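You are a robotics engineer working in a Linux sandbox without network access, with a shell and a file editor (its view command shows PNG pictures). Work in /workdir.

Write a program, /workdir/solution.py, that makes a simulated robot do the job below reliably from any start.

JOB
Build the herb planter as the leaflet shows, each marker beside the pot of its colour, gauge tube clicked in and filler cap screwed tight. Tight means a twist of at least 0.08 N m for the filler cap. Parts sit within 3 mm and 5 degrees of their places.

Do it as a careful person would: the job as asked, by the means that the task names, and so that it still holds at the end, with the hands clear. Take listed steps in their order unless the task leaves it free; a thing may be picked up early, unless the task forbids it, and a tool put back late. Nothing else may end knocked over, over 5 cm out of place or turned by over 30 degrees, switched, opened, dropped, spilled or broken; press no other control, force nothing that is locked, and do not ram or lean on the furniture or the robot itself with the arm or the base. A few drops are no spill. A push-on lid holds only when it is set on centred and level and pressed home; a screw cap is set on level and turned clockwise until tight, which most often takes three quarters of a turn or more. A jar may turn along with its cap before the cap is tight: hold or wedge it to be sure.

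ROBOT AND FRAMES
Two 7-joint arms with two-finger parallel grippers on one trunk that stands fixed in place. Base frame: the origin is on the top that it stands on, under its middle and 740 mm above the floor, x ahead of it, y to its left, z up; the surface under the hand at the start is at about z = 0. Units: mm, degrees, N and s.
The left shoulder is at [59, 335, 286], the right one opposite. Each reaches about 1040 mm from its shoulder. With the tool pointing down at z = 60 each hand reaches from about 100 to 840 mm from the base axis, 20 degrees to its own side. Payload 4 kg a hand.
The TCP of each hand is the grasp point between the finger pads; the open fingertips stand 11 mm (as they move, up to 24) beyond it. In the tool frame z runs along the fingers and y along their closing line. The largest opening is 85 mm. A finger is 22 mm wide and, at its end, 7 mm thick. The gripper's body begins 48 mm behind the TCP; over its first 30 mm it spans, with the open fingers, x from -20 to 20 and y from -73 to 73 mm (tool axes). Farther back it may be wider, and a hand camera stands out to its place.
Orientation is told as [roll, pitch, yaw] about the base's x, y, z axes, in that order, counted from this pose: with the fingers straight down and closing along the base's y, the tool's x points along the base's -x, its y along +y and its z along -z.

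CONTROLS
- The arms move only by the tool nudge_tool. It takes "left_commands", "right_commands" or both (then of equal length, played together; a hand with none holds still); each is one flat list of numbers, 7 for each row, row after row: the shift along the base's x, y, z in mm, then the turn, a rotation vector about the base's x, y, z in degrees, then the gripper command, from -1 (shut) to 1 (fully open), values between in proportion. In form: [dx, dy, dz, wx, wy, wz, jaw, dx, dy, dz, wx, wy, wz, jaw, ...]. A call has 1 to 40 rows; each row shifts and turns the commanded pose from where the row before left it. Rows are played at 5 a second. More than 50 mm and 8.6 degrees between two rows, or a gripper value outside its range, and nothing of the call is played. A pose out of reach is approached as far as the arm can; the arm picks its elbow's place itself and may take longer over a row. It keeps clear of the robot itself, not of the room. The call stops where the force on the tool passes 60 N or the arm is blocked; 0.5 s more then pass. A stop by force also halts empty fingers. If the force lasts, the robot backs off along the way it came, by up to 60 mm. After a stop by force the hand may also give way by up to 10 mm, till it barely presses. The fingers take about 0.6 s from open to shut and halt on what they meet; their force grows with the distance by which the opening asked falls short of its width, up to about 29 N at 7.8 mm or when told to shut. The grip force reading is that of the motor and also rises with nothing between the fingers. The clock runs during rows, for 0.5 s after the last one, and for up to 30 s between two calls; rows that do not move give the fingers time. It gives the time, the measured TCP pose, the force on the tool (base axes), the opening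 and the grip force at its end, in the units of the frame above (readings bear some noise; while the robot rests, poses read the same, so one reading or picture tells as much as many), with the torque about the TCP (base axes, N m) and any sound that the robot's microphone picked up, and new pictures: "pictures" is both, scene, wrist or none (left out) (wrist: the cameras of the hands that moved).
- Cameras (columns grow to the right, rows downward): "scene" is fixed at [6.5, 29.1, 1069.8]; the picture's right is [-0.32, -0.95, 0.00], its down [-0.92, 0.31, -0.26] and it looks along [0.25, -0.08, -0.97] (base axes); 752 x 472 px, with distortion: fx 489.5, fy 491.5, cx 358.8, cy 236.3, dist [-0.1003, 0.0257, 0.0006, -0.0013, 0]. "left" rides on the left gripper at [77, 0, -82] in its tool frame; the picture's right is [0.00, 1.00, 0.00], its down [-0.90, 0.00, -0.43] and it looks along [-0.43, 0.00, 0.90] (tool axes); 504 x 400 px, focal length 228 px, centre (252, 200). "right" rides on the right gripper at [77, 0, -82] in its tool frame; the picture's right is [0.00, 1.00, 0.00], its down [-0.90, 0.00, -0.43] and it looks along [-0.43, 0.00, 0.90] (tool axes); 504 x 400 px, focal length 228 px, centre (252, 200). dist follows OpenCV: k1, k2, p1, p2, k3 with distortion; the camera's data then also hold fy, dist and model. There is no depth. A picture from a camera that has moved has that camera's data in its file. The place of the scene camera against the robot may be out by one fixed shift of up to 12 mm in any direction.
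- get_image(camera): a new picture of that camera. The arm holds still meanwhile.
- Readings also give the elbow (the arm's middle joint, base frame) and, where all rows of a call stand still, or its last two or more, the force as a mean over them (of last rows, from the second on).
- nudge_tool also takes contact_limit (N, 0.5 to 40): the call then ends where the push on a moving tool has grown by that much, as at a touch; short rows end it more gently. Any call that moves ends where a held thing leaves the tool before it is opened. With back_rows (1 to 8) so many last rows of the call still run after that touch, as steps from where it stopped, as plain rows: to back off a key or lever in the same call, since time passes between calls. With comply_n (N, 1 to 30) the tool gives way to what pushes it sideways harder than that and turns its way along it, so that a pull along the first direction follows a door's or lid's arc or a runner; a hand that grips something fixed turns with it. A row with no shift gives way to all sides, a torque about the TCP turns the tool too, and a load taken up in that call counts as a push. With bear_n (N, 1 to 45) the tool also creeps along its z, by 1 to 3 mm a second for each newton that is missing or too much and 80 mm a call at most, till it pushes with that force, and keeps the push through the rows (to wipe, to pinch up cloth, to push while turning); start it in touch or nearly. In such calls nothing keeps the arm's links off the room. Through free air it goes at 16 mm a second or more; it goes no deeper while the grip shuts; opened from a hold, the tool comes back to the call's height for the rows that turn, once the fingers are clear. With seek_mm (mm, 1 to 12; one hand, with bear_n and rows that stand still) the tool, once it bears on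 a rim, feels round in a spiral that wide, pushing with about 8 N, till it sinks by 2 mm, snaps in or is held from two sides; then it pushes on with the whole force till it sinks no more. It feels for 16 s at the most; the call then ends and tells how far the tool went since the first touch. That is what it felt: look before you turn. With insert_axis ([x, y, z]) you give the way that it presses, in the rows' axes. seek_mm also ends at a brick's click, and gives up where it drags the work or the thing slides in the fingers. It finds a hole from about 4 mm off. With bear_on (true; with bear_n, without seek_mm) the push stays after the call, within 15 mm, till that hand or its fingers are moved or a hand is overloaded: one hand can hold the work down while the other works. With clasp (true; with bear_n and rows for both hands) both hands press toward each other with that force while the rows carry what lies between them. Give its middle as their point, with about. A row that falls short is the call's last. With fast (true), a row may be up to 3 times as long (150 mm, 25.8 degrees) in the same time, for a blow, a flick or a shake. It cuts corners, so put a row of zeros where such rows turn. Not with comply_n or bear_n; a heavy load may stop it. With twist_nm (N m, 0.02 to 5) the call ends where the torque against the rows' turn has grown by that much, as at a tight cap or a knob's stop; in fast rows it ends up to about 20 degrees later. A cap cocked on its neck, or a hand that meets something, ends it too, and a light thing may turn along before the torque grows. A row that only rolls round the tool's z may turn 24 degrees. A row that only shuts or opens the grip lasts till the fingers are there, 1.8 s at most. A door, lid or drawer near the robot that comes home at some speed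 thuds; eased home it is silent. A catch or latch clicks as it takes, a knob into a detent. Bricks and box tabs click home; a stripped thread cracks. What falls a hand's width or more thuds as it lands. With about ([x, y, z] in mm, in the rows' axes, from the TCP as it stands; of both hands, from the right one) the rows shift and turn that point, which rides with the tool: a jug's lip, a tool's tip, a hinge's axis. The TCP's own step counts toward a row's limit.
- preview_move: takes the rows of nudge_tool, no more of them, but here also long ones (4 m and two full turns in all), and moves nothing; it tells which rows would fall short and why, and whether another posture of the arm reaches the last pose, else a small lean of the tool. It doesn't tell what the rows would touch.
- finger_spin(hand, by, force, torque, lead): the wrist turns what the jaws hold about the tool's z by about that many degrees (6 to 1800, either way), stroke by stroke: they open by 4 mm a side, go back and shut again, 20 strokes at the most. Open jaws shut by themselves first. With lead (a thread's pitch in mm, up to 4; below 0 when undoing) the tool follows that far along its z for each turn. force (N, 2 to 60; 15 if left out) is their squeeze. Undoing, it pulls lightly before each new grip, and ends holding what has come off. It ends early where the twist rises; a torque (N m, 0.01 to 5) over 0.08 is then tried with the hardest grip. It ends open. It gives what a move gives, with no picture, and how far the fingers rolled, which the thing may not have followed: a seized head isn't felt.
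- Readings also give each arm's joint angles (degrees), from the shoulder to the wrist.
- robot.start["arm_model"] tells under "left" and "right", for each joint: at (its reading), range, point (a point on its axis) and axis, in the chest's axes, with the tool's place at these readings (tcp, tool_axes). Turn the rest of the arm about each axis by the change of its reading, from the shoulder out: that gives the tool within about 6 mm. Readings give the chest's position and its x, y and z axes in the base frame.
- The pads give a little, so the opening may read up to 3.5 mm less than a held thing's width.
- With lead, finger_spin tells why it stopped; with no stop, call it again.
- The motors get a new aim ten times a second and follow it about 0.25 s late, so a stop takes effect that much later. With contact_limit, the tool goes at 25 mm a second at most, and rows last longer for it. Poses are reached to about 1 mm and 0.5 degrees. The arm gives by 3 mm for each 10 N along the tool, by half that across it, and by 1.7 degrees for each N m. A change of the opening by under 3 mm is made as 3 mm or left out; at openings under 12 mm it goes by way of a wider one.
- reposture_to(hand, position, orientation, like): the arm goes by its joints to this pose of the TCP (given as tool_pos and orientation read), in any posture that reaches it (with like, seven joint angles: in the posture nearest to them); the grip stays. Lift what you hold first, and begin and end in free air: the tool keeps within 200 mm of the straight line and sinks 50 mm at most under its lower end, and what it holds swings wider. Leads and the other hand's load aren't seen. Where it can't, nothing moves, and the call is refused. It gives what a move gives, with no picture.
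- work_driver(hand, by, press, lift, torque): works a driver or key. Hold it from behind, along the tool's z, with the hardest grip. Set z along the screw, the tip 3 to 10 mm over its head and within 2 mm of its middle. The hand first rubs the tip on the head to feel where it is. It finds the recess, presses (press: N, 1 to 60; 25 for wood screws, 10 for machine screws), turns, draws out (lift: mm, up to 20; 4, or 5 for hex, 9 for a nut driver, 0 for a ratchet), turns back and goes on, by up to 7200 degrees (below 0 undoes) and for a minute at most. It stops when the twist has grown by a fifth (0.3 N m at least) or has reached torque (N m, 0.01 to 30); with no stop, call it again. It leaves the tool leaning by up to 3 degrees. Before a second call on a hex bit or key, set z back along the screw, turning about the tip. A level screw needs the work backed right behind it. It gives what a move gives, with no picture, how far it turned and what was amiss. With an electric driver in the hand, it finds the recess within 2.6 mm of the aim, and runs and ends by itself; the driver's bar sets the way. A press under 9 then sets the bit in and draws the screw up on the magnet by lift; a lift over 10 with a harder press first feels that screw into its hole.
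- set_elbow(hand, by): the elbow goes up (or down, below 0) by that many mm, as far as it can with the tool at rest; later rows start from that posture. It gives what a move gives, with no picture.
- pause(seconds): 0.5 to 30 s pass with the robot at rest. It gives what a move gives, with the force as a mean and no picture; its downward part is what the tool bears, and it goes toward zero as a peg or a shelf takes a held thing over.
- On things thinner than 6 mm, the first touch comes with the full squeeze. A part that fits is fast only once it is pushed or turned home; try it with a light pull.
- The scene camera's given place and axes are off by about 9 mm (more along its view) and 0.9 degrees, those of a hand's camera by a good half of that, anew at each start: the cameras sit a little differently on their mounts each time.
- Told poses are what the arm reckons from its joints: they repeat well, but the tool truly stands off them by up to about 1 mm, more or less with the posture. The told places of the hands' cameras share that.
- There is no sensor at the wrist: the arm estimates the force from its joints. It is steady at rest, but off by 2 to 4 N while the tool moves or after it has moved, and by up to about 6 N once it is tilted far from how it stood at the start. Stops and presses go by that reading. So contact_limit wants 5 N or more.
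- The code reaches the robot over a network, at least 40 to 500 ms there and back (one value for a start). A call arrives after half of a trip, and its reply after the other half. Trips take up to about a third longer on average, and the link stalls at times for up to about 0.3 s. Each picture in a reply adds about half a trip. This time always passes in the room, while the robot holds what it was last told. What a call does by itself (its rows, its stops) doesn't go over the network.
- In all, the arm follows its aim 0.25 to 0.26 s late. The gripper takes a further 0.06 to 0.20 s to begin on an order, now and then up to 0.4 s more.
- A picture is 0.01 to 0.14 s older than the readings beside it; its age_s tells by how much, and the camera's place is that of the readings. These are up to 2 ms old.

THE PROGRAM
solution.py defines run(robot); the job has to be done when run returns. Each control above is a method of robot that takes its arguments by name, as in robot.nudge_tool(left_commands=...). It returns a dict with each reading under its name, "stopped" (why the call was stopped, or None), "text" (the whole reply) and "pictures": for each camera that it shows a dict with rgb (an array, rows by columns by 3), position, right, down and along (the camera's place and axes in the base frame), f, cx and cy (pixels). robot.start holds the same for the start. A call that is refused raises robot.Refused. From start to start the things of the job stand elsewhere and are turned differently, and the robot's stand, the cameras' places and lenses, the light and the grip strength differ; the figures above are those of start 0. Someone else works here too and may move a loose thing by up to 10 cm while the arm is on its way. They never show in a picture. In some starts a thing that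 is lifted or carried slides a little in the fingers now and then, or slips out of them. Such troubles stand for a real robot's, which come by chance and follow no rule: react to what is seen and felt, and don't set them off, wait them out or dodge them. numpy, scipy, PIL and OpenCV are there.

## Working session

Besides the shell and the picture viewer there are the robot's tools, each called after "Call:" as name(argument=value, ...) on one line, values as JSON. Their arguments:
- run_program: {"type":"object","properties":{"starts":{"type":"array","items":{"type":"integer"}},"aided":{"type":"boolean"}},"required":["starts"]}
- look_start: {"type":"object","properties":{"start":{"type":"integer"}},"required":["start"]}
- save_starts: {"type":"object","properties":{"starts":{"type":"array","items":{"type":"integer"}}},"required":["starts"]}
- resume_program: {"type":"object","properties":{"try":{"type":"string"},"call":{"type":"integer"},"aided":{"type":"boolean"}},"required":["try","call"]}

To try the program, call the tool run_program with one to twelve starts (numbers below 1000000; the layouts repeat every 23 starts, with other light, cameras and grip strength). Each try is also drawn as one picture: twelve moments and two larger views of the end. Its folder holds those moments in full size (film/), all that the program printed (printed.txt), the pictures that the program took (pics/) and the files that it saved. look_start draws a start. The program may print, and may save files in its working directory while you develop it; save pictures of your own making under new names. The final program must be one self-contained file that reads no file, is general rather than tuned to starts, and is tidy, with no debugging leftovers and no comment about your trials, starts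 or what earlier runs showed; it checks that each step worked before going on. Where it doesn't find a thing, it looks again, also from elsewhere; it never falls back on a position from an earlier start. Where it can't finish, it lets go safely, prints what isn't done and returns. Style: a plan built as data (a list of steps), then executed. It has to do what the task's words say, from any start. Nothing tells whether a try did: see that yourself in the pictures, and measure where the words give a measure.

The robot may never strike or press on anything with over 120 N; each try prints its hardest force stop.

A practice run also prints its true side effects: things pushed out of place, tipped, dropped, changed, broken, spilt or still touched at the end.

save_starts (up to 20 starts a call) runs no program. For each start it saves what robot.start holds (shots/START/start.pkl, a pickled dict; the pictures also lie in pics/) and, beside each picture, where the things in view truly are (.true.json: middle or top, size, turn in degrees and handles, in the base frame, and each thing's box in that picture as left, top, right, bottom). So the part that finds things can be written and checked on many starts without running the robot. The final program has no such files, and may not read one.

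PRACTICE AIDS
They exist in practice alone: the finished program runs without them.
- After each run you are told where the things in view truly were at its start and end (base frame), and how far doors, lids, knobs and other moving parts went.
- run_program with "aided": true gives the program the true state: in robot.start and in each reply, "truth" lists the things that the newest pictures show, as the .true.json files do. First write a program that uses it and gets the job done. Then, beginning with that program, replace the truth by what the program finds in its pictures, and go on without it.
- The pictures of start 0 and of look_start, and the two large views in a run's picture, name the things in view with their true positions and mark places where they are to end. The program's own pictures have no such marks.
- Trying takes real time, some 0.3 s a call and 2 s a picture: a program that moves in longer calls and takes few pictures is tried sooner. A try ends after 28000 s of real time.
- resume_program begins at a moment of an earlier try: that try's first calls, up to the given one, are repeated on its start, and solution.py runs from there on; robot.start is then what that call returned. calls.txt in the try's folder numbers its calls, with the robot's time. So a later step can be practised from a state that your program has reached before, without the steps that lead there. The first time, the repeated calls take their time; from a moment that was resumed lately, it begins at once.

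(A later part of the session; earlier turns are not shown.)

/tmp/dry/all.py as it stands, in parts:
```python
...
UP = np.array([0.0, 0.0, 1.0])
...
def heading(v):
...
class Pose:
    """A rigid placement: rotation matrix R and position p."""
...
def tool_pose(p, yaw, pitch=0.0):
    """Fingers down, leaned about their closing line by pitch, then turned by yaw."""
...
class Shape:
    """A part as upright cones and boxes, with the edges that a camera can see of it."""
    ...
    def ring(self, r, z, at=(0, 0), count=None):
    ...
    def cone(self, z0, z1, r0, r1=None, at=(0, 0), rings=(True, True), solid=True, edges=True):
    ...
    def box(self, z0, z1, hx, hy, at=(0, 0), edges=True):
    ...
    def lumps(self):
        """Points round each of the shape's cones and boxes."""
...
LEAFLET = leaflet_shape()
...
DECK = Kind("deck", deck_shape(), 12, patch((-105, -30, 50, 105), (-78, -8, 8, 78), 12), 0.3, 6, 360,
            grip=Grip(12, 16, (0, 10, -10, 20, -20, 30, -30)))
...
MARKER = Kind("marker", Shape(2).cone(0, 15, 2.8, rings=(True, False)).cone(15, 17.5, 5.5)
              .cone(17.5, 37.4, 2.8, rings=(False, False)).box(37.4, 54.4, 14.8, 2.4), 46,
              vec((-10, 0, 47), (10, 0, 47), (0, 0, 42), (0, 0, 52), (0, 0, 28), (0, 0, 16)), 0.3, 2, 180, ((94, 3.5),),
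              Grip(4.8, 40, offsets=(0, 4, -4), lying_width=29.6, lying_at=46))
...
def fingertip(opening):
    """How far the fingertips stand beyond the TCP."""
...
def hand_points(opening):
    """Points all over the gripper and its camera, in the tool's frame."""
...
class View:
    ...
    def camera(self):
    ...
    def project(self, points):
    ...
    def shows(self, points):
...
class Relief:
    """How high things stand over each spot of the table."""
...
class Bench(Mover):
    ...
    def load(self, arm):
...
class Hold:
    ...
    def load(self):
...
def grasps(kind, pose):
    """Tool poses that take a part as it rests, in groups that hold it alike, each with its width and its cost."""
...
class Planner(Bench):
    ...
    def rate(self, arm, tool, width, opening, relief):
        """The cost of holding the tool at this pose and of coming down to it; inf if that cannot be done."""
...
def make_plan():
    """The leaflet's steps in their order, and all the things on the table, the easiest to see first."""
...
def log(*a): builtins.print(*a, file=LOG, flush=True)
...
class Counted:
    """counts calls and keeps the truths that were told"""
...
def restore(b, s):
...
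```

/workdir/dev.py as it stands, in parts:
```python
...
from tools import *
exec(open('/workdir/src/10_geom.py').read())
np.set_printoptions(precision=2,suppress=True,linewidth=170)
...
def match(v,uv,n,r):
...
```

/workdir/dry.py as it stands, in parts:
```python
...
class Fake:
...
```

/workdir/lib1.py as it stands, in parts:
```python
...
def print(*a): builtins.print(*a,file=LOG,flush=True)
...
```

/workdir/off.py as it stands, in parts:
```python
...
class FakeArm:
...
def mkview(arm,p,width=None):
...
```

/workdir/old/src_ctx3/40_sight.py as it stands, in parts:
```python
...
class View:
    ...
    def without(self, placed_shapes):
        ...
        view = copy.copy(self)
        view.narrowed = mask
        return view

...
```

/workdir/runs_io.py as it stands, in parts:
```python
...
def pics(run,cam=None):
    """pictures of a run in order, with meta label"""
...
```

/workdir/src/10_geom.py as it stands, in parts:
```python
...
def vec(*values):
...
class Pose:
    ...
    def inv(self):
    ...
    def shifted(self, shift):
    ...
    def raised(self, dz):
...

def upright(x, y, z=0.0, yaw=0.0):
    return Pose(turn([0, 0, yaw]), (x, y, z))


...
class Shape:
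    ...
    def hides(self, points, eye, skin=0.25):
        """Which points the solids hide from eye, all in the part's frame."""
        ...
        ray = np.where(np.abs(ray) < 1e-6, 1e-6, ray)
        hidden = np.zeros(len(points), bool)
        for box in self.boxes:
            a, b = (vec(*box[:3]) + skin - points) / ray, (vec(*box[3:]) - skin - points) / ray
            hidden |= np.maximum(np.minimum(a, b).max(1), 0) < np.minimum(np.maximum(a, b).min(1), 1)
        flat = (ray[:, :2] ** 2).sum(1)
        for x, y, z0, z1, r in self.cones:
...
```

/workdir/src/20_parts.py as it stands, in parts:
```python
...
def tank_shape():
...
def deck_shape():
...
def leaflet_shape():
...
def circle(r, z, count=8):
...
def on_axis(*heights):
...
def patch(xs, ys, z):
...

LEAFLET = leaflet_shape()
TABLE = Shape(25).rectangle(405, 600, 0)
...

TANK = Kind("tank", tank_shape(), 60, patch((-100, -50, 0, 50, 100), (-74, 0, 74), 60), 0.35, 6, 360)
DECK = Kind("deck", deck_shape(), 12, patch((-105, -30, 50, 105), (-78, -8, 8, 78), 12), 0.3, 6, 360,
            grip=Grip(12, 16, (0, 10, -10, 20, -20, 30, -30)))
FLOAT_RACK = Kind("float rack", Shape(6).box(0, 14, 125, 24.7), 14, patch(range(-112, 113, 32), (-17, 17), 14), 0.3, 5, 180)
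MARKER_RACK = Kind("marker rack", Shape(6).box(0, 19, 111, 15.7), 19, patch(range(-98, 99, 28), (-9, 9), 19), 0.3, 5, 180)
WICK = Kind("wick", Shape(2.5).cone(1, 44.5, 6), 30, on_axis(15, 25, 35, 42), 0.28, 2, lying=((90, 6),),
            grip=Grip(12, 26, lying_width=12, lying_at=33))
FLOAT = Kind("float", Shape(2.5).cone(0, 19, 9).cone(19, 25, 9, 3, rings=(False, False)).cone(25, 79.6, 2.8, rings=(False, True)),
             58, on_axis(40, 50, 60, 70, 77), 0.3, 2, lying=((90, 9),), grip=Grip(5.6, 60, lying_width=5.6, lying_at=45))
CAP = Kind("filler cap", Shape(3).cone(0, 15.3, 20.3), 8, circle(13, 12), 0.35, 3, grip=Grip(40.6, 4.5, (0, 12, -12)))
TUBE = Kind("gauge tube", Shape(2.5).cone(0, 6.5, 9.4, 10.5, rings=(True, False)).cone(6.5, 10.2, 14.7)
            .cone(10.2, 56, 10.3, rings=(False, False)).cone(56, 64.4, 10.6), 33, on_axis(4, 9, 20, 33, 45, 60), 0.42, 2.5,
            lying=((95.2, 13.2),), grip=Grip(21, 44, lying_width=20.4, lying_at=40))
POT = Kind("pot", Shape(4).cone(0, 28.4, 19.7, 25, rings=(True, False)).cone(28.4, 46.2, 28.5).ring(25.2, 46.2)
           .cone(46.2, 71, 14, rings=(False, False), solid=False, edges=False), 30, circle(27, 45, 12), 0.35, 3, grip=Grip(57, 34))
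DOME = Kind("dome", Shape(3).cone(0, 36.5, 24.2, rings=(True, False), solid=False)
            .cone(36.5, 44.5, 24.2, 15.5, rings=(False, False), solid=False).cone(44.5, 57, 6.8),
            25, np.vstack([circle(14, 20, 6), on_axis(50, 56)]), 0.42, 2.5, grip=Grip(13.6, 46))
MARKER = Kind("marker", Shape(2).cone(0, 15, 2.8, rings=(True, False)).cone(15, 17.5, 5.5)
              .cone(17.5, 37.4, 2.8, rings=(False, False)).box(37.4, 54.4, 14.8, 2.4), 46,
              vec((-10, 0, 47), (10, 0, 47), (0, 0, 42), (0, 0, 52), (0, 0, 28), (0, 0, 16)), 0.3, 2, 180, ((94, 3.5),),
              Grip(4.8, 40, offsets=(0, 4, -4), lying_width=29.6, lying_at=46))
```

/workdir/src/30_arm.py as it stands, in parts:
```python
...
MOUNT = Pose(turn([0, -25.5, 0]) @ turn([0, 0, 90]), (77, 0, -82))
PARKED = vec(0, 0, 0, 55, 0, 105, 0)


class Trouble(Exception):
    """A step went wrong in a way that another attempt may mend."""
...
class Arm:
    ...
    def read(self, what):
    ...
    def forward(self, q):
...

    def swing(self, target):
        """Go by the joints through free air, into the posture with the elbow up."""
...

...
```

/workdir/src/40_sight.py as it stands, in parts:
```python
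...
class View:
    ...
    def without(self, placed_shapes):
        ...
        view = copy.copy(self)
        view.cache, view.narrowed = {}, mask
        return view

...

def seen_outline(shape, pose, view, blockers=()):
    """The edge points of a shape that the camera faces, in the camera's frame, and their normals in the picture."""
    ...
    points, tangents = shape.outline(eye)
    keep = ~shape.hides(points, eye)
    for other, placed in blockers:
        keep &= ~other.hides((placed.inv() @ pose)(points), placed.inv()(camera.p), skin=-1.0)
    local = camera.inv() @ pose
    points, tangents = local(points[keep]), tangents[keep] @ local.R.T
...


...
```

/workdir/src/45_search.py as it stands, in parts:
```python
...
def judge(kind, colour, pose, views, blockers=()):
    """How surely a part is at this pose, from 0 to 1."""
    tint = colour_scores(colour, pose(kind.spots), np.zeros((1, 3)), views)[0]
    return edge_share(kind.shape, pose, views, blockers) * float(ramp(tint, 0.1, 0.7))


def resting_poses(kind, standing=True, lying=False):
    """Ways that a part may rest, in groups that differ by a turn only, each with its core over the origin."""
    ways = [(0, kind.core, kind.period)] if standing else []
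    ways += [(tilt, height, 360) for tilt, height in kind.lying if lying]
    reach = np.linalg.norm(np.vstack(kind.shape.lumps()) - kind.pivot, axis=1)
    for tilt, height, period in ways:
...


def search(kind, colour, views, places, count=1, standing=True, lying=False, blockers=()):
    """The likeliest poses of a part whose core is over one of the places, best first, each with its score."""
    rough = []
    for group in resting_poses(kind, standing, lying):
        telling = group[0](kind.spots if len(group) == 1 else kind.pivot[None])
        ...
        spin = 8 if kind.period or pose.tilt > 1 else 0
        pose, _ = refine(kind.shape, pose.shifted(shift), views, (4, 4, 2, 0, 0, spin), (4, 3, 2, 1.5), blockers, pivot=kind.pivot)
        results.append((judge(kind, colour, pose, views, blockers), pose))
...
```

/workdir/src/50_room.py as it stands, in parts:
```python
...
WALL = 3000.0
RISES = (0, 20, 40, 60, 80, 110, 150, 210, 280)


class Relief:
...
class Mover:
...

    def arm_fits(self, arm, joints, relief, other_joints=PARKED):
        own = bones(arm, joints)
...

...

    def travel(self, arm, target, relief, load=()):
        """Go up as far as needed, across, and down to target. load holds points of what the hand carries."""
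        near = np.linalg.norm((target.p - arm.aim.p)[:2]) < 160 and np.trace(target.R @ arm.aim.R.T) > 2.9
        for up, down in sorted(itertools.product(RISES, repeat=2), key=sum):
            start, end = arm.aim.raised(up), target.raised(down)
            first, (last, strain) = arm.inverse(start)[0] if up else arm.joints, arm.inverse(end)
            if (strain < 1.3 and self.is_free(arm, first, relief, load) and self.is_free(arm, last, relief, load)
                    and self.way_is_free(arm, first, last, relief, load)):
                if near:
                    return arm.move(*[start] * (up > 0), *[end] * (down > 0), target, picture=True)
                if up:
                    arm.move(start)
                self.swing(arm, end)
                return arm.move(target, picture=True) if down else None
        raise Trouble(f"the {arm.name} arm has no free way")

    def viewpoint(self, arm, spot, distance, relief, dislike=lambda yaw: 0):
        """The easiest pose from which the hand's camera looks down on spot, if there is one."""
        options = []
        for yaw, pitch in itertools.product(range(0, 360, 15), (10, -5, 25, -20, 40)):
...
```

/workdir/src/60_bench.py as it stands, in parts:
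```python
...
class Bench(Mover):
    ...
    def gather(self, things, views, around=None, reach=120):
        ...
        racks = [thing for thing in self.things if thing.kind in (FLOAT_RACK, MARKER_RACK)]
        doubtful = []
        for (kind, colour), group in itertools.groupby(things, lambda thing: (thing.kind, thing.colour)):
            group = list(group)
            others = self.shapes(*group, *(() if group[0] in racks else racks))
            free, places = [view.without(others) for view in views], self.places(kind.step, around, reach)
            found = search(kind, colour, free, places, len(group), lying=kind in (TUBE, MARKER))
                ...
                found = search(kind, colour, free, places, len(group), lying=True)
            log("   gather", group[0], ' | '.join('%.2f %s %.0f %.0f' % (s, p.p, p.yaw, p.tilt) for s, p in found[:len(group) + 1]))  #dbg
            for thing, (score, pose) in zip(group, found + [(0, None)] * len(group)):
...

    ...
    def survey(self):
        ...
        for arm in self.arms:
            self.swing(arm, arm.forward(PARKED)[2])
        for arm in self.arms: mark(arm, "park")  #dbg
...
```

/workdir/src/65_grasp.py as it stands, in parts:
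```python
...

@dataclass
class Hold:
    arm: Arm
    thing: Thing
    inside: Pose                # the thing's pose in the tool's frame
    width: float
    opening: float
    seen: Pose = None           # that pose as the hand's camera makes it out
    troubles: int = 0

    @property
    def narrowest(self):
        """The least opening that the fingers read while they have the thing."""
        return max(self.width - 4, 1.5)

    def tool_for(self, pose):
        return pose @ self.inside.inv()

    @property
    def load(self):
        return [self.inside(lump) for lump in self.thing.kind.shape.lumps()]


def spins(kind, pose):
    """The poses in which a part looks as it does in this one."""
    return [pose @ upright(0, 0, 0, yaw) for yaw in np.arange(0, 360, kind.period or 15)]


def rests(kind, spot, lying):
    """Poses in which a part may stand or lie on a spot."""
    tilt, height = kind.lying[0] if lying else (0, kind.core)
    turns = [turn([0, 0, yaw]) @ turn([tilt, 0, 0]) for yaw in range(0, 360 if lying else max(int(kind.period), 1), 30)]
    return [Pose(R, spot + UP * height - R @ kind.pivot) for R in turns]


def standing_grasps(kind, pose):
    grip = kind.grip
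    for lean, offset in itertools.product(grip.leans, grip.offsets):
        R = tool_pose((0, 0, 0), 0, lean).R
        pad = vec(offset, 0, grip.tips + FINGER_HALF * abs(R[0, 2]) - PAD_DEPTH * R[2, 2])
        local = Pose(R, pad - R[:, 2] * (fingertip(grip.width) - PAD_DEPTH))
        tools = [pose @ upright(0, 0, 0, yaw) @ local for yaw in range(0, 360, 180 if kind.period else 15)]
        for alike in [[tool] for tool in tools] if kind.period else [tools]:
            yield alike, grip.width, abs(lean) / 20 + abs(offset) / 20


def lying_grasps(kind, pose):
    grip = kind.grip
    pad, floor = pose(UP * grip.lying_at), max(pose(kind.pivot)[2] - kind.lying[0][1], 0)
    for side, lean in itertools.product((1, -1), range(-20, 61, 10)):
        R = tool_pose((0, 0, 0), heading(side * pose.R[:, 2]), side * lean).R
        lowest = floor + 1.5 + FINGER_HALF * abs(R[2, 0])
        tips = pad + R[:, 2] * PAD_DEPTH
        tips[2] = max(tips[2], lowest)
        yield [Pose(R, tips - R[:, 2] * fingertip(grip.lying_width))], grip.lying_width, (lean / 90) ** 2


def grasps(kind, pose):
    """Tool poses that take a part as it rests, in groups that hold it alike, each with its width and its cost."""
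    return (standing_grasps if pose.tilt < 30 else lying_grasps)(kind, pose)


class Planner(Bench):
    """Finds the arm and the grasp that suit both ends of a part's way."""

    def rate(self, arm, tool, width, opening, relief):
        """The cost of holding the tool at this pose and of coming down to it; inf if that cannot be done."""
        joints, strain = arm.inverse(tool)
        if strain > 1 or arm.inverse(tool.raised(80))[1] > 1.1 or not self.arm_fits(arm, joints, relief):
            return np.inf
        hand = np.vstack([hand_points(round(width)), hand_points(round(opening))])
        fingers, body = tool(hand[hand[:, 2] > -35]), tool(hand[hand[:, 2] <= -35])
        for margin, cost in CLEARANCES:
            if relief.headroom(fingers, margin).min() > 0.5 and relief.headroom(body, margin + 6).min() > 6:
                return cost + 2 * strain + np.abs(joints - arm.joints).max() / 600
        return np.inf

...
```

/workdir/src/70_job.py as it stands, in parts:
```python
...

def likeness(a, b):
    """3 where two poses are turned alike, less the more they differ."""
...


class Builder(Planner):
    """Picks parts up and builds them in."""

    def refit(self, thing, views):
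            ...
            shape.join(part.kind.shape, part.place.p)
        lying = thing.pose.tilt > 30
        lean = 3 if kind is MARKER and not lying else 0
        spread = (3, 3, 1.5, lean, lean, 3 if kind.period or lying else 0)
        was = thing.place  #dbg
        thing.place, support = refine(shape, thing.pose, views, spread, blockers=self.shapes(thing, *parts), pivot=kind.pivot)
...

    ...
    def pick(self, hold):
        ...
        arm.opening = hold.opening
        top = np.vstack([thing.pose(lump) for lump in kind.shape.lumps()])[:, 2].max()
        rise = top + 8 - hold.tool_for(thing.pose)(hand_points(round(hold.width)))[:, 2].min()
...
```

```bash
cd /workdir; python3 - <<'E'
p='src/30_arm.py'; s=open(p).read()
s=s.replace("PARKED = vec(0, 0, 0, 55, 0, 105, 0)\n","""OVERLOOKING = vec(0, 0, 0, 55, 0, 105, 0)
PARKED = vec(0, -15, 0, 70, 0, 80, 0)
STRETCHED = vec(0, 20, 0, 85, 0, 75, 0)
""")
open(p,'w').write(s)
p='src/60_bench.py'; s=open(p).read()
s=s.replace("            self.swing(arm, arm.forward(PARKED)[2])","            self.swing(arm, arm.forward(OVERLOOKING)[2])")
open(p,'w').write(s)
p='src/50_room.py'; s=open(p).read()
a=s.index("    def arm_fits("); b=s.index("    def swing(self")
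s=s[:a]+'''    def arm_fits(self, arm, joints, relief, other_joints=PARKED, apart=125):
        own = bones(arm, joints)
        gap = np.linalg.norm(own[:, None] - bones(self.other(arm), other_joints), axis=2).min()
        return gap > apart and relief.headroom(own[12:27], 52).min() > 52 and relief.headroom(own[4:12], 70).min() > -400

    def is_free(self, arm, joints, relief, load=()):
        tool = arm.forward(joints)[2]
        points = np.vstack([hand_points(round(arm.width))[::3], *load])
        return (relief.headroom(tool(points), 14).min() > 15
                and self.arm_fits(arm, joints, relief, self.other(arm).joints, 110))

    def way_is_free(self, arm, postures, relief, load):
        for start, end in zip(postures, postures[1:]):
            steps = np.linspace(start, end, int(np.abs((end - start) * vec(1, 1, 1, 1, .5, .7, .3)).max() / 2) + 3)
            if not all(self.is_free(arm, joints, relief, load) for joints in steps[1:]):
                return False
        return True

'''+s[b:]
a=s.index("    def travel("); b=s.index("    def viewpoint(")
s=s[:a]+'''    def travel(self, arm, target, relief, load=()):
        """Go up as far as needed, across, and down to target. load holds points of what the hand carries."""
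        near = np.linalg.norm((target.p - arm.aim.p)[:2]) < 160 and likeness(target, arm.aim) > 2.9
        for shares, (up, down) in itertools.product(DETOURS, sorted(itertools.product(RISES, repeat=2), key=sum)):
            start, end = arm.aim.raised(up), target.raised(down)
            (first, first_strain), (last, strain) = arm.inverse(start) if up else (arm.joints, 0), arm.inverse(end)
            detour = [STRETCHED + (first + share * (last - first)) * vec(1, 0, 0, 0, 0, 0, 1) for share in shares]
            if (max(first_strain, strain) < 1.3 and self.is_free(arm, first, relief, load) and self.is_free(arm, last, relief, load)
                    and self.way_is_free(arm, [first, *detour, last], relief, load)):
                if near and not detour:
                    return arm.move(*[start] * (up > 0), *[end] * (down > 0), target, picture=True)
                if up:
                    arm.move(start)
                for pose in [arm.forward(joints)[2] for joints in detour] + [end]:
                    self.swing(arm, pose)
                return arm.move(target, picture=True) if down else None
        raise Trouble(f"the {arm.name} arm has no free way")

'''+s[b:]
s=s.replace("RISES = (0, 20, 40, 60, 80, 110, 150, 210, 280)\n","RISES = (0, 20, 40, 60, 80, 110, 150, 210, 280)\nDETOURS = ((), (0.5,), (0, 1))      # at which shares of a swing the arm passes its stretched posture\n")
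open(p,'w').write(s)
p='src/70_job.py'; s=open(p).read()
a=s.index("def likeness("); b=s.index("class Builder(")
lk=s[a:b]; s=s[:a]+s[b:]
open(p,'w').write(s)
p='src/10_geom.py'; s=open(p).read()
s=s.replace("def upright(x, y",lk+"def upright(x, y"); open(p,'w').write(s)
p='src/65_grasp.py'; s=open(p).read()
a=s.index("        joints, strain = arm.inverse(tool)\n        if strain > 1 or"); b=s.index("        fingers, body = tool(")
s=s[:a]+'''        joints, strain = arm.inverse(tool)
        if strain > 1 or not self.arm_fits(arm, joints, relief):
            return np.inf
        hand = np.vstack([hand_points(round(width)), hand_points(round(opening))])
        above = tool.raised(max(80, TALLEST_PART + 25 - tool(hand)[:, 2].min()))
        joints_above, strain_above = arm.inverse(above)
        if strain_above > 1.15 or not self.arm_fits(arm, joints_above, relief) or relief.headroom(above(hand), 18).min() < -10:
            return np.inf
'''+s[b:]
open(p,'w').write(s)
E
(timeout 500 python3 dry.py 014_start0 015_start{1,2,3,4,5} | uniq > /tmp/r1.txt &);  timeout 500 python3 dry.py 015_start{6,7,8,9,10,11} | uniq; sleep 8; cat /tmp/r1.txt
```

```text
015_start6 14s sim 810 strain 0.9 END 330 809.5836199086623 1.1 0.0 2.3 0.9 1.6 1.8 1.2 inf 2.7 0.3 2.9 0.2 1.9 0.7 0.4 0.1 0.8 1.9 2.9 2.0 1.9
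015_start7 14s sim 814 strain 0.5 END 367 814.4010838388338 1.3 1.1 0.7 1.2 0.7 1.3 1.7 inf 2.4 0.3 3.2 0.8 3.7 0.2 0.5 0.8 0.8 3.3 3.2 3.5 1.4
015_start8 14s sim 796 strain 0.9 END 365 796.2422706052362 1.1 1.1 1.1 0.7 1.6 1.7 1.7 inf 3.3 0.1 3.1 0.5 2.8 0.1 0.7 2.7 0.8 2.2 1.2 1.5 1.4
015_start9 16s sim 823 strain 0.8 END 336 823.457799982759 1.9 0.5 1.6 2.0 0.5 3.1 1.7 inf 2.8 0.1 2.8 0.9 2.1 1.1 0.2 1.1 0.1 1.6 1.9 1.8 1.4
015_start10 36s sim 834 strain 1.1 GIVEN UP no grasp takes the orange marker to its place 1.2 0.1 1.4 1.4 0.8 3.0 1.3 inf 3.3 0.6 4.1 1.0 4.1 0.2 1.3 0.1 1.1 3.4 1.5 3.2 inf inf inf inf
     STEP 19 orange marker  TROUBLE no grasp takes the orange marker to its place
015_start11 13s sim 822 strain 0.8 END 332 821.5595130908104 0.7 1.1 0.7 2.0 0.9 1.1 1.7 inf 2.8 0.1 3.8 0.3 3.8 0.5 0.4 0.5 0.8 1.6 1.9 1.5 1.5
```

```bash
cd /workdir; sleep 10; cat /tmp/r1.txt; cat > /tmp/t5.py <<'E'
exec(open('/workdir/dry.py').read().split("if __name__")[0])
run_,n=sys.argv[1],int(sys.argv[2])
f=Fake(); robot=Counted(f)
steps,things=make_plan(); b=Builder(robot,things)
restore(b,pickle.load(open('/workdir/runs/%s/state00.pkl'%run_,'rb')))
for st in steps[:n]:
    t=st.part
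    if t.kind is DECK: t.place=st.host.pose@st.seat
    else: t.host,t.place=st.host,st.seat
step=steps[n]; thing=step.part; relief=b.relief(thing); goal=step.host.pose@step.seat
print(thing,thing.pose.p,goal.p,goal.yaw)
for name,pose in (('goal',goal),('pick',thing.pose))[:int(sys.argv[3]) if len(sys.argv)>3 else 1]:
 for arm in b.arms:
  for tools,width,cost in grasps(thing.kind,pose):
    tool=min(tools,key=lambda t:b.rate(arm,t,width,width+9,relief)); q,st=arm.inverse(tool)
    if st>1.1: continue
    hand=np.vstack([hand_points(round(width)),hand_points(round(width+9))])
    fingers, body = tool(hand[hand[:, 2] > -35]), tool(hand[hand[:, 2] <= -35])
    gap=np.linalg.norm(bones(arm,q)[:,None]-bones(b.other(arm),PARKED),axis=2).min()
    print(name,arm.name,'%.1f'%cost,np.int32(q),'%.2f %.2f gap %.0f'%(st,arm.inverse(tool.raised(80))[1],gap),b.arm_fits(arm,q,relief),[ (round(float(relief.headroom(fingers,m).min())),round(float(relief.headroom(body,m+6).min()))) for m in (2,4,8)],'%.1f'%b.rate(arm,tool,width,width+9,relief))
E
python3 /tmp/t5.py 015_start10 19 | awk 'NR==1 || NR%3==2' | head -20;  python3 /tmp/t5.py 015_start10 9 | head
```

```text
014_start0 13s sim 799 strain 0.6 END 365 798.9545024165421 1.1 0.7 0.7 1.2 0.9 3.0 1.7 inf 2.2 0.1 3.2 0.8 2.0 0.5 0.1 0.8 0.5 1.5 1.5 1.5 1.7
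015_start1 16s sim 828 strain 1.2 END 347 828.3004334154451 1.1 0.7 1.9 1.6 0.4 inf 1.4 1.9 inf 2.2 0.5 2.8 0.7 2.0 0.9 0.0 1.8 0.7 3.3 3.8 1.5 3.7
015_start2 44s sim 697 strain 0.4 GIVEN UP no grasp takes the green marker to its place 0.5 0.7 1.8 0.7 1.2 inf 2.1 1.0 inf 2.0 0.1 2.8 0.7 1.9 2.1 1.6 0.8 0.1 inf inf inf inf
     STEP 16 green marker  TROUBLE no grasp takes the green marker to its place
015_start3 15s sim 647 strain 0.6 GIVEN UP the right arm has no free way 0.9 0.8 0.7 0.8 0.7 1.5 1.7 inf 2.7 0.1 3.2 0.9 1.9 0.4 0.7 0.5 1.3 0.9 0.9 0.9
     STEP 15 dome  TROUBLE the right arm has no free way
015_start4 14s sim 783 strain 0.9 GIVEN UP the yellow marker was not found 1.1 0.5 0.0 1.7 0.7 2.4 1.7 inf 2.5 0.2 3.2 0.1 2.0 0.5 0.1 0.8 0.8 4.3 1.8
     STEP 18 yellow marker  TROUBLE the yellow marker was not found
015_start5 15s sim 813 strain 0.9 END 369 813.0058207055696 1.1 0.7 0.7 1.6 0.7 2.6 1.7 inf 3.1 0.4 2.8 0.8 2.3 0.1 0.5 0.5 0.9 1.6 2.0 1.9 3.5
orange marker [353.4 254.7   1.3] [ 118.7 -166.1   50.1] -82.67573490901582
goal right 0.6 [  77   12    0  139    6   39 -165] 1.02 0.95 gap 437 True [(-18, 26), (-27, 26), (-34, 26)] inf
goal right 0.6 [ 77  12   0 139   6  39  14] 0.79 0.00 gap 416 True [(-18, 26), (-27, 26), (-34, 26)] inf
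goal right 1.2 [ 82  22   0 130   8  52   8] 0.00 0.00 gap 366 True [(-19, 4), (-27, 4), (-27, 4)] inf
goal left 0.0 [-83  37   0  91   0  51   0] 0.00 0.00 gap 136 True [(-9, -182), (-27, -198), (-34, -214)] inf
goal left 0.6 [-83  30   0 105   0  31   0] 0.03 0.00 gap 148 True [(-18, 26), (-27, 26), (-34, 26)] inf
goal left 0.6 [-83  45   0  76   0  70   0] 0.00 0.00 gap 133 False [(12, -234), (-29, -234), (-29, -234)] inf
goal left 1.2 [-83  55   0  57   0  91   0] 0.00 0.51 gap 101 False [(23, -260), (-18, -260), (-27, -260)] inf
purple pot [115.8 190.5   1.1] [ 226.2 -116.    36.7] -82.67573490901582
goal right 0.0 [ 52  18   0 135   0  25  45] 0.37 0.00 gap 419 True [(-14, 41), (-14, 41), (-14, 41)] inf
goal right 0.6 [  65   17    0  140   32   21 -104] 0.85 0.10 gap 455 True [(6, 8), (-3, 6), (-5, 6)] 4.9
goal right 0.6 [ 65  17   0 140  32  21  75] 0.85 0.10 gap 454 True [(6, 8), (-3, 6), (-5, 6)] 4.8
goal right 1.2 [ 42  32   0 115 -10  56 -12] 0.00 0.00 gap 467 True [(6, 10), (0, 10), (-4, 7)] 3.1
goal left 0.0 [-69  37   0  97   0  45 166] 1.05 1.05 gap 271 True [(-14, 41), (-14, 41), (-14, 41)] inf
goal left 0.6 [-77  34   0 103 -18  38  83] 0.00 0.00 gap 251 True [(6, 8), (-3, 6), (-5, 6)] 3.1
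goal left 0.6 [-77  34   0 103 -18  38 -96] 0.00 0.00 gap 251 True [(6, 8), (-3, 6), (-5, 6)] 3.2
goal left 1.2 [-85  35   0 108 -41  38 112] 0.00 0.00 gap 237 True [(6, 10), (4, 10), (-4, 10)] 1.4
goal left 1.2 [-85  35   0 108 -41  38 -67] 0.00 0.00 gap 237 True [(6, 10), (4, 10), (-4, 10)] 1.3
```

```bash
cd /workdir; python3 /tmp/t4.py 015_start3; cat > /tmp/t6.py <<'E'
exec(open('/workdir/off.py').read())
import pickle
run='015_start4'
S=pickle.load(open(f'/workdir/runs/{run}/state00.pkl','rb'))
arms={h:FakeArm(h) for h in ('right','left')}
for h,(R,p,tint,op) in zip(('right','left'),S['arms']): arms[h].mount=Pose(R,p); arms[h].tint=tint; arms[h].calibrated=True
steps,things=make_plan()
pose=Pose(*S['things'][17][0]); print(things[17],pose.p,pose.R, S['leaflet'])
ims=[]
for p in pics(run):
    if p['label']!='visit': continue
    v=mkview(arms[p['hand']],p,85.)
    if v.shows(pose(MARKER.spots)).all():
        uv=v.project(pose(UP*30)[None])[0]; d=np.linalg.norm(v.camera.p-pose.p)
        im=up(np.clip(255*(v.rgb/255.)**.7,0,255).astype(np.uint8),4); ims.append((d,cv2.getRectSubPix(im,(320,320),tuple((uv*4).astype(float)))))
save('a',tile([i for d,i in sorted(ims,key=lambda e:e[0])[:6]],3))
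E
python3 /tmp/t6.py
```

```text
('015_start3', 0) right from [184.6 286.2 140.4] [79.  43.2  0.  75.2  1.1 49.6 -4.6] to [207.9 376.4  92.1] [78.5 59.2  0.  50.5  0.9 58.3 -3.9] other [  0. -15.   0.  70.   0.  80.   0.]
   0 0.0 hand -191 gap 135 fore 173 upper 354 | 0.0 hand -18 gap 137 fore 124 upper 308 | mid hand -215 gap 131 fore 151 upper 333
   60 0.0 hand -131 gap 108 fore 233 upper 363 | 0.3 hand 42 gap 141 fore 184 upper 318 | mid hand -155 gap 115 fore 211 upper 342
   150 0.0 hand -41 gap 117 fore 323 upper 369 | 0.8 hand 132 gap 124 fore 274 upper 322 | mid hand -64 gap 113 fore 302 upper 348
   280 1.0 hand 89 gap 145 fore 453 upper 361 | 2.0 hand 26 gap 142 fore 390 upper 308 | mid hand 62 gap 144 fore 425 upper 336
yellow marker [557.68 -12.53  11.81] [[-0.91 -0.03 -0.41]
 [-0.41  0.06  0.91]
 [ 0.    1.   -0.07]] (array([[ 0.87, -0.05,  0.5 ],
       [ 0.04,  1.  ,  0.02],
       [-0.5 ,  0.  ,  0.87]]), array([ 537.53, -190.41,    0.  ]))
```

View /workdir/v/a.png

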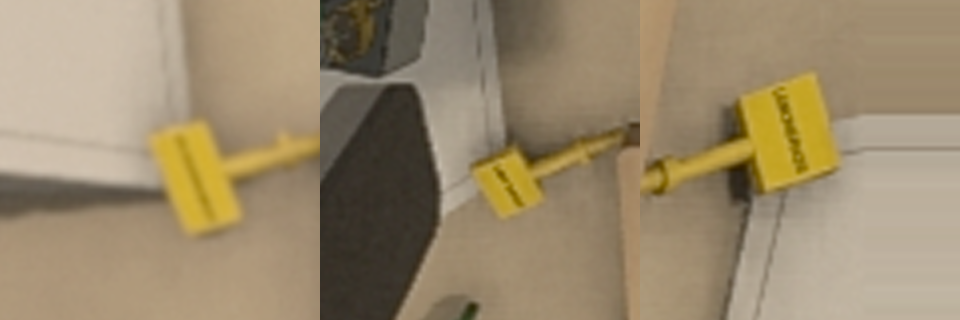

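```bash
cd /workdir; python3 - <<'E'
p='src/20_parts.py'; s=open(p).read()
a=s.index("@dataclass\nclass Grip:"); b=s.index("LEAFLET = leaflet_shape()")
s=s[:a]+'''@dataclass
class Grip:
    """A way for the fingers to take a part."""
    width: float
    at: float                                   # how far down a standing part the fingertips go; the place along a lying one
    leans: tuple = (0, 12, -12, 25, -25)        # of the tool, about the line that the fingers close along
    offsets: tuple = (0,)                       # sideways
    yaw: float = 0                              # 0 closes along the part's y, 90 along its x
    cost: float = 0


@dataclass(eq=False)
class Kind:
    """What is known of a sort of part. Its frame has its origin under its foot and z up along it."""
    name: str
    shape: Shape
    core: float                 # height of the point by which it is looked for
    spots: np.ndarray           # points that show its colour
    sure: float                 # score from which it counts as seen
    step: float                 # mm between the places tried in a search
    period: float = 0           # turn about z after which it looks the same; 0 if round
    grips: tuple = ()
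    lying: tuple = ()           # (tilt, height of the core) of each way it may lie, the usual one first
    lying_grips: tuple = ()
    askew: float = 0            # degrees by which it may rest askew

    @property
    def pivot(self):
        return UP * self.core

    @property
    def hull(self):
        return np.vstack(self.shape.lumps())


'''+s[b:]
a=s.index('TANK = Kind(')
s=s[:a]+'''TANK = Kind("tank", tank_shape(), 60, patch((-100, -50, 0, 50, 100), (-74, 0, 74), 60), 0.35, 6, 360)
DECK = Kind("deck", deck_shape(), 12, patch((-105, -30, 50, 105), (-78, -8, 8, 78), 12), 0.3, 6, 360,
            grips=(Grip(12, 16, (0, 10, -10, 20, -20, 30, -30)),))
FLOAT_RACK = Kind("float rack", Shape(6).box(0, 14, 125, 24.7), 14, patch(range(-112, 113, 32), (-17, 17), 14), 0.3, 5, 180)
MARKER_RACK = Kind("marker rack", Shape(6).box(0, 19, 111, 15.7), 19, patch(range(-98, 99, 28), (-9, 9), 19), 0.3, 5, 180)
WICK = Kind("wick", Shape(2.5).cone(1, 44.5, 6), 30, on_axis(15, 25, 35, 42), 0.28, 2,
            grips=(Grip(12, 26),), lying=((90, 6),), lying_grips=(Grip(12, 33),))
FLOAT = Kind("float", Shape(2.5).cone(0, 19, 9).cone(19, 25, 9, 3, rings=(False, False)).cone(25, 79.6, 2.8, rings=(False, True)),
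             58, on_axis(40, 50, 60, 70, 77), 0.3, 2, grips=(Grip(5.6, 60),), lying=((90, 9),), lying_grips=(Grip(5.6, 62),))
CAP = Kind("filler cap", Shape(3).cone(0, 15.3, 20.3), 8, circle(13, 12), 0.35, 3, grips=(Grip(40.6, 4.5, (0, 12, -12)),))
TUBE = Kind("gauge tube", Shape(2.5).cone(0, 6.5, 9.4, 10.5, rings=(True, False)).cone(6.5, 10.2, 14.7)
            .cone(10.2, 56, 10.3, rings=(False, False)).cone(56, 64.4, 10.6), 33, on_axis(4, 9, 20, 33, 45, 60), 0.45, 2.5,
            grips=(Grip(21, 44),), lying=((95.2, 13.2),), lying_grips=(Grip(20.4, 40),))
POT = Kind("pot", Shape(4).cone(0, 28.4, 19.7, 25, rings=(True, False)).cone(28.4, 46.2, 28.5).ring(25.2, 46.2)
           .cone(46.2, 71, 14, rings=(False, False), solid=False, edges=False), 30, circle(27, 45, 12), 0.35, 3,
           grips=(Grip(57, 34, (0, 12, -12, 24, -24, 34, -34)),))
DOME = Kind("dome", Shape(3).cone(0, 36.5, 24.2, rings=(True, False), solid=False)
            .cone(36.5, 44.5, 24.2, 15.5, rings=(False, False), solid=False).cone(44.5, 57, 6.8),
            25, np.vstack([circle(14, 20, 6), on_axis(50, 56)]), 0.42, 2.5, grips=(Grip(13.6, 46),))
MARKER = Kind("marker", Shape(2).cone(0, 15, 2.8, rings=(True, False)).cone(15, 17.5, 5.5)
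              .cone(17.5, 37.4, 2.8, rings=(False, False)).box(37.4, 54.4, 14.8, 2.4), 46,
              vec((-10, 0, 47), (10, 0, 47), (0, 0, 42), (0, 0, 52), (0, 0, 28), (0, 0, 16)), 0.3, 2, 180,
              grips=(Grip(4.8, 40, offsets=(0, 4, -4)), Grip(29.6, 39, offsets=(0, 5, -5), yaw=90, cost=1)),
              lying=((94, 3.5), (76, 14)), lying_grips=(Grip(29.6, 46, yaw=90), Grip(11, 20, cost=1)), askew=3)
'''
open(p,'w').write(s)
p='src/65_grasp.py'; s=open(p).read()
a=s.index("def standing_grasps("); b=s.index("class Planner(")
s=s[:a]+'''def standing_grasps(kind, pose):
    for grip in kind.grips:
        for lean, offset in itertools.product(grip.leans, grip.offsets):
            R = tool_pose((0, 0, 0), 0, lean).R
            pad = vec(offset, 0, grip.at + FINGER_HALF * abs(R[0, 2]) - PAD_DEPTH * R[2, 2])
            local = Pose(R, pad - R[:, 2] * (fingertip(grip.width) - PAD_DEPTH))
            tools = [pose @ upright(0, 0, 0, grip.yaw + yaw) @ local for yaw in range(0, 360, 180 if kind.period else 15)]
            for alike in [[tool] for tool in tools] if kind.period else [tools]:
                yield alike, grip.width, grip.cost + abs(lean) / 20 + abs(offset) / 20


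def lying_grasps(kind, pose):
    floor = pose(kind.hull)[:, 2].min()
    for grip, side, lean in itertools.product(kind.lying_grips, (1, -1), range(-20, 61, 10)):
        if grip.yaw == 0 or abs(pose.R[2, 0]) < 0.12:
            R = tool_pose((0, 0, 0), heading(side * pose.R[:, 2]), side * lean).R
            tips = pose(UP * grip.at) + R[:, 2] * PAD_DEPTH
            tips[2] = max(tips[2], floor * (floor > 3) + 1.5 + FINGER_HALF * abs(R[2, 0]))
            yield [Pose(R, tips - R[:, 2] * fingertip(grip.width))], grip.width, grip.cost + (lean / 90) ** 2


def grasps(kind, pose):
    """Tool poses that take a part as it rests, in groups that hold it alike, each with its width and its cost."""
    return (standing_grasps if pose.tilt < 30 else lying_grasps)(kind, pose)


'''+s[b:]
open(p,'w').write(s)
p='src/45_search.py'; s=open(p).read()
s=s.replace("reach = np.linalg.norm(np.vstack(kind.shape.lumps()) - kind.pivot, axis=1)","reach = np.linalg.norm(kind.hull - kind.pivot, axis=1)")
s=s.replace("(4, 4, 2, 0, 0, spin), (4, 3, 2, 1.5)","(4, 4, 2, *[kind.askew * (pose.tilt > 1)] * 2, spin), (4, 3, 2, 1.5)")
open(p,'w').write(s)
p='src/70_job.py'; s=open(p).read()
s=s.replace('''        lying = thing.pose.tilt > 30
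        lean = 3 if kind is MARKER and not lying else 0
        spread = (3, 3, 1.5, lean, lean, 3 if kind.period or lying else 0)
''','''        spread = (3, 3, 1.5, kind.askew, kind.askew, 3 if kind.period or thing.pose.tilt > 30 else 0)
''').replace("top = np.vstack([thing.pose(lump) for lump in kind.shape.lumps()])[:, 2].max()","top = thing.pose(kind.hull)[:, 2].max()")
open(p,'w').write(s)
E
rm runs/015_start4/state00.pkl; python3 resurvey.py 015_start4; grep marker /tmp/dry/015_start4_survey.txt | cut -c1-150; python3 dry.py 015_start3 | uniq;  grep -B12 -m1 TROUBLE /tmp/dry/015_start3.txt | cut -c1-150
```

```text
015_start4 cpu 46 MB 449 missing []
   gather marker rack 0.80 [474.1 114.2   0.6] 90 0 | 0.57 [473.9 160.6   0.6] 90 0
   gather green marker 0.66 [559.5  88.9   0.3] 53 0
   gather purple marker 0.71 [537.  157.3   0.3] 46 0
   gather yellow marker 0.44 [557.8 -12.5  11.2] -156 93 | 0.33 [484.4   4.6   2.7] 108 77
   gather orange marker 0.68 [619.9 142.5   0.7] 50 0
015_start3 16s sim 645 strain 0.6 GIVEN UP the right arm has no free way 0.9 0.8 0.7 0.8 0.7 1.5 1.7 inf 2.7 0.1 3.1 0.9 1.9 0.4 0.7 0.5 1.3 0.9 0.9 0.9
     STEP 15 dome  TROUBLE the right arm has no free way
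    held 0.70 / 0.70 width 13.6 [ 0. -0. -0. -0. -0. -0.]
    refit deck 1 support 0.70 moved [0. 0. 0. 0. 0. 0.] z 51.5
    held 0.70 / 0.70 width 13.6 [-0. -0. -0. -0. -0. -0.]
    refit deck 2 support 0.70 moved [0. 0. 0. 0. 0. 0.] z 51.5
    lowered [0. 0. 0.] left 0.0 off [ 0.  0.  0.  0. -0.  0.] F [0. 0. 0.]
    open T 0.50
    check support 0.70 judge 0.70 [0. 0. 0. 0. 0. 0.] felt [-0.  0.  0.  0.  0. -0.]
STEP 15 dome call 263 t 628 cpu 13 real 13
   direct cost 1.32
   right at [208.8 379.6   1.2] lean 12 opening 33.6 [78.5 60.4  0.  51.6  0.9 56.  -3.9]
    refit dome 1 support 0.70 moved [0. 0. 0. 0. 0. 0.] z 1.2
    judge 0.70
  TROUBLE the right arm has no free way
```

```bash
cd /workdir; cp /tmp/dry/015_start4_survey.txt /tmp/old4.txt; mkdir -p /tmp/oldsv; cp /tmp/dry/*_survey.txt /tmp/oldsv/; python3 - <<'E'
p='src/45_search.py'; s=open(p).read()
s=s.replace('''def search(kind, colour, views, places, count=1, standing=True, lying=False, blockers=()):
    """The likeliest poses of a part whose core is over one of the places, best first, each with its score."""
    rough = []
    for group in resting_poses(kind, standing, lying):''','''def search(kind, colour, whole_views, places, count, lying, blockers):
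    """The likeliest poses of a part whose core is over one of the places, best first, each with its score."""
    views, rough = [view.without(blockers) for view in whole_views], []
    for group in resting_poses(kind, lying):''')
s=s.replace('''def resting_poses(kind, standing=True, lying=False):''','''def resting_poses(kind, lying):''').replace('''    ways = [(0, kind.core, kind.period)] if standing else []
    ways += [(tilt, height, 360) for tilt, height in kind.lying if lying]
''','''    ways = [(0, kind.core, kind.period)] + [(tilt, height, 360) for tilt, height in kind.lying if lying]
''')
s=s.replace('''        pose, _ = refine(kind.shape, pose.shifted(shift), views, (4, 4, 2, *[kind.askew * (pose.tilt > 1)] * 2, spin), (4, 3, 2, 1.5), blockers, pivot=kind.pivot)
        results.append((judge(kind, colour, pose, views, blockers), pose))
''','''        spread = (4, 4, 2, *[kind.askew * (pose.tilt > 1)] * 2, spin)
        pose, _ = refine(kind.shape, pose.shifted(shift), whole_views, spread, (4, 3, 2, 1.5), blockers, pivot=kind.pivot)
        results.append((judge(kind, colour, pose, whole_views, blockers), pose))
''')
s=s.replace('''    tint = colour_scores(colour, pose(kind.spots), np.zeros((1, 3)), views)[0]
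    return edge_share(kind.shape, pose, views, blockers) * float(ramp(tint, 0.1, 0.7))
''','''    spots, tints = pose(kind.spots), []
    for view in views:
        shown = spots[view.shows(spots) & ~hidden(spots, view, blockers)]
        tints += list(view.colour_map(colour).take(view.lookup(view.camera.inv()(shown))[0]))
    return edge_share(kind.shape, pose, views, blockers) * float(ramp(sum(tints) / (len(tints) + 0.1 * len(spots)), 0.1, 0.7))
''')
open(p,'w').write(s)
p='src/40_sight.py'; s=open(p).read()
s=s.replace('''def seen_outline(''','''def hidden(points, view, blockers):
    """Which points are behind one of the blockers."""
    behind = np.zeros(len(points), bool)
    for shape, pose in blockers:
        behind |= shape.hides(pose.inv()(points), pose.inv()(view.camera.p), skin=-1.0)
    return behind


def seen_outline(''').replace('''    keep = ~shape.hides(points, eye)
    for other, placed in blockers:
        keep &= ~other.hides((placed.inv() @ pose)(points), placed.inv()(camera.p), skin=-1.0)
''','''    keep = ~shape.hides(points, eye) & ~hidden(pose(points), view, blockers)
''')
open(p,'w').write(s)
p='src/10_geom.py'; s=open(p).read()
a=s.index("        hidden = np.zeros(len(points), bool)\n        for box in self.boxes:"); b=s.index("        flat = (ray[:, :2] ** 2)")
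s=s[:a]+'''        boxes = np.reshape(self.boxes, (-1, 1, 6))
        a, b = (boxes[..., :3] + skin - points) / ray, (boxes[..., 3:] - skin - points) / ray
        hidden = (np.maximum(np.minimum(a, b).max(2), 0) < np.minimum(np.maximum(a, b).min(2), 1)).any(0)
'''+s[b:]
open(p,'w').write(s)
p='src/60_bench.py'; s=open(p).read()
a=s.index("            free, places = [view.without"); b=s.index("            log(\"   gather\"")
s=s[:a]+'''            for lying in (False, True)[kind in (TUBE, MARKER):1 + bool(kind.lying)]:
                found = search(kind, colour, views, self.places(kind.step, around, reach), len(group), lying, others)
                found = [(score, pose) for score, pose in found if furniture.headroom(pose(on_axis(0, kind.core)), 0).min() > -12]
                if sum(score > kind.sure for score, _ in found) >= len(group):
                    break
'''+s[b:]
s=s.replace("        doubtful = []\n        for (kind","        furniture, doubtful = Relief(self.table, [(LEAFLET, self.leaflet)]), []\n        for (kind")
open(p,'w').write(s)
E
cat > svcmp.py <<'E'
import sys,re,glob,os
for d in sys.argv[1:]:
    worst={}
    for f in sorted(glob.glob(d+'/*_survey.txt')):
        last={}
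        for l in open(f):
            if 'gather' in l:
                name=re.match(r'\s+gather (\D+)',l).group(1).strip(); last[name]=[float(x) for x in re.findall(r'(\d\.\d\d) \[',l)]
        for name,sc in last.items():
            n=4 if name in('wick','dome') else 1; k=name.split()[-1] if 'rack' not in name else name; sc=sc+[0]*5; tag=f.split('start')[1].split('_')[0]
            worst.setdefault(k,[[],[]]); worst[k][0].append((sc[n-1],tag)); worst[k][1].append((sc[n],tag))
    print(d)
    for k,(a,b) in worst.items(): print('  %-12s'%k,'true',sorted(a)[:3],'false',sorted(b)[::-1][:3])
E
(timeout 550 python3 resurvey.py 015_start{1,2,3,4,5} > /tmp/r1.txt 2>&1 &) ; timeout 550 python3 resurvey.py 015_start{6,7,8,9,10,11}; cat /tmp/r1.txt; python3 svcmp.py /tmp/oldsv /tmp/dry; grep "yellow marker" /tmp/dry/015_start4_survey.txt
```

```text
015_start6 cpu 64 MB 545 missing []
015_start7 cpu 67 MB 557 missing []
015_start8 cpu 65 MB 573 missing []
015_start9 cpu 62 MB 573 missing []
015_start10 cpu 71 MB 573 missing []
015_start11 cpu 67 MB 573 missing []
015_start1 cpu 66 MB 563 missing []
015_start2 cpu 59 MB 563 missing []
015_start3 cpu 58 MB 563 missing []
015_start4 cpu 63 MB 563 missing []
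015_start5 cpu 62 MB 563 missing []
/tmp/oldsv
  tank         true [(0.59, '3'), (0.7, '1'), (0.7, '9')] false [(0.49, '11'), (0.48, '9'), (0.47, '4')]
  deck         true [(0.8, '3'), (0.82, '9'), (0.83, '10')] false [(0.54, '1'), (0.52, '6'), (0.52, '11')]
  pot          true [(0.69, '2'), (0.72, '2'), (0.72, '6')] false [(0.12, '9'), (0.05, '4'), (0.05, '11')]
  cap          true [(0.8, '6'), (0.82, '1'), (0.83, '10')] false [(0, '9'), (0, '6'), (0, '4')]
  float rack   true [(0.76, '9'), (0.79, '3'), (0.81, '6')] false [(0.62, '4'), (0.62, '11'), (0.57, '6')]
  marker rack  true [(0.77, '9'), (0.78, '11'), (0.79, '1')] false [(0.62, '11'), (0.61, '3'), (0.59, '10')]
  float        true [(0.7, '1'), (0.7, '4'), (0.71, '11')] false [(0, '9'), (0, '6'), (0, '4')]
  dome         true [(0.46, '10'), (0.48, '11'), (0.49, '4')] false [(0.39, '10'), (0.37, '11'), (0.37, '1')]
  tube         true [(0.56, '1'), (0.56, '9'), (0.58, '3')] false [(0.44, '6'), (0.44, '11'), (0.41, '3')]
  marker       true [(0.44, '4'), (0.59, '1'), (0.63, '9')] false [(0.41, '1'), (0.33, '4'), (0.29, '9')]
  wick         true [(0.44, '11'), (0.51, '3'), (0.61, '1')] false [(0.52, '9'), (0.41, '6'), (0.36, '3')]
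/tmp/dry
  tank         true [(0.54, '7'), (0.59, '3'), (0.64, '8')] false [(0.49, '11'), (0.47, '9'), (0.47, '4')]
  deck         true [(0.68, '8'), (0.79, '7'), (0.8, '3')] false [(0.54, '1'), (0.52, '6'), (0.52, '11')]
  pot          true [(0.4, '8'), (0.68, '2'), (0.7, '8')] false [(0.05, '9'), (0.05, '4'), (0.05, '11')]
  cap          true [(0.8, '5'), (0.8, '6'), (0.82, '1')] false [(0, '9'), (0, '8'), (0, '7')]
  float rack   true [(0.7, '7'), (0.76, '8'), (0.76, '9')] false [(0.62, '4'), (0.62, '11'), (0.57, '6')]
  marker rack  true [(0.66, '8'), (0.73, '7'), (0.74, '5')] false [(0.62, '11'), (0.61, '3'), (0.6, '5')]
  float        true [(0.67, '5'), (0.67, '7'), (0.7, '1')] false [(0.17, '5'), (0, '9'), (0, '8')]
  dome         true [(0, '8'), (0.46, '10'), (0.48, '11')] false [(0.33, '2'), (0.28, '11'), (0.26, '10')]
  tube         true [(0.43, '8'), (0.53, '7'), (0.56, '1')] false [(0.33, '6'), (0.3, '2'), (0.27, '10')]
  marker       true [(0.34, '4'), (0.39, '8'), (0.43, '8')] false [(0.41, '1'), (0.33, '9'), (0.32, '8')]
  wick         true [(0.46, '11'), (0.48, '5'), (0.51, '3')] false [(0.4, '10'), (0.36, '8'), (0.29, '6')]
   gather yellow marker 0.34 [484.7   4.7   2.5] 108 77
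```

```bash
cd /workdir; python3 - <<'E'
p='src/40_sight.py'; s=open(p).read()
s=s.replace("view.cache, view.narrowed = {}, mask\n","view.narrowed = mask\n")
open(p,'w').write(s)
p='src/60_bench.py'; s=open(p).read()
s=s.replace('''            log("   gather"''','''            for view in views:
                view.cache.clear()
            log("   gather"''')
open(p,'w').write(s)
E
head -12 /tmp/dry/015_start8_survey.txt | cut -c1-150; head -12 runs/015_start8/log.txt | cut -c1-150; python3 -c "
import json
for l in open('runs/015_start8/meta.jsonl'): m=json.loads(l); print(m['hand'][0],m['label'],m['pos'],end=' | ')"
```

```text
   gather tank 0.61 [ 266.5 -173.5    3.7] 179 0 | 0.39 [ 326.4 -174.4    4. ] -1 0
  seat right [ 2.7 -1.4  3.9  0.4  0.2  0. ] [0.3 0.1]
  seat left [ 3.7  2.5  3.9  0.2 -0.2  0.1] [0.4 0. ]
   gather tank 0.64 [ 262.4 -175.9   -0.1] 179 0 | 0.43 [ 323.  -176.2   -1.8] -1 0
   gather deck 0.68 [ 231.2 -475.8    0.6] 82 0 | 0.48 [ 222.5 -535.     0.6] -98 0
   gather green pot 0.70 [362.  -21.3  -0.2] 0 0
   gather purple pot 0.81 [128.8   4.6   0.4] 0 0
   gather yellow pot 0.83 [222.8  15.2   0. ] 0 0
   gather orange pot 0.40 [260.4 112.1   1.2] -0 0
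   gather filler cap 0.82 [464.3 -94.2   0.3] 0 0
  seat right [ 2.6 -1.2  4.   0.5  0.3  0. ]
  seat left [ 0.7  5.4 -6.1  0.2 -0.5 -0.1]
      [1 nudge_tool t=1] head pan, tilt: [-17.1, 68.8]
      [2 nudge_tool t=2] head pan, tilt: [-17.1, 68.8]
      [3 reposture_to t=10] head pan, tilt: [-17.1, 68.8]
      [4 reposture_to t=18] head pan, tilt: [-17.1, 68.8]
      [7 nudge_tool t=20] head pan, tilt: [-17.1, 68.8]
      [8 reposture_to t=24] head pan, tilt: [-17.1, 68.8]
      [10 nudge_tool t=26] head pan, tilt: [-17.1, 68.8]
      [11 reposture_to t=28] head pan, tilt: [-17.1, 68.8]
      [13 nudge_tool t=29] head pan, tilt: [-17.1, 68.8]
      [14 reposture_to t=32] head pan, tilt: [-17.1, 68.8]
      [16 nudge_tool t=33] head pan, tilt: [-17.1, 68.8]
      [17 reposture_to t=35] head pan, tilt: [-17.1, 68.8]
r park [467.4, -329.3, 699.4] | l park [467.3, 329.9, 697.9] | r visit [413.1, -664.3, 329.8] | r visit [252.7, -544.2, 330.1] | r visit [413.7, -423.7, 330.0] | r visit [252.4, -303.9, 330.5] | r visit [413.3, -183.6, 330.1] | r visit [253.1, -64.1, 330.6] | l visit [411.8, 295.8, 328.9] | l visit [251.5, 174.8, 328.2] | l visit [412.1, 54.5, 328.5] | l visit [215.4, -173.4, 222.6] | l visit [315.4, -174.6, 322.4] | l visit [315.5, -174.3, 222.6] | l visit [131.4, -88.1, 240.3] | r visit [215.8, -172.3, 223.9] | r visit [316.7, -173.1, 324.0] | r visit [316.2, -173.6, 223.7] | r visit [199.5, -231.9, 266.2] | 
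```

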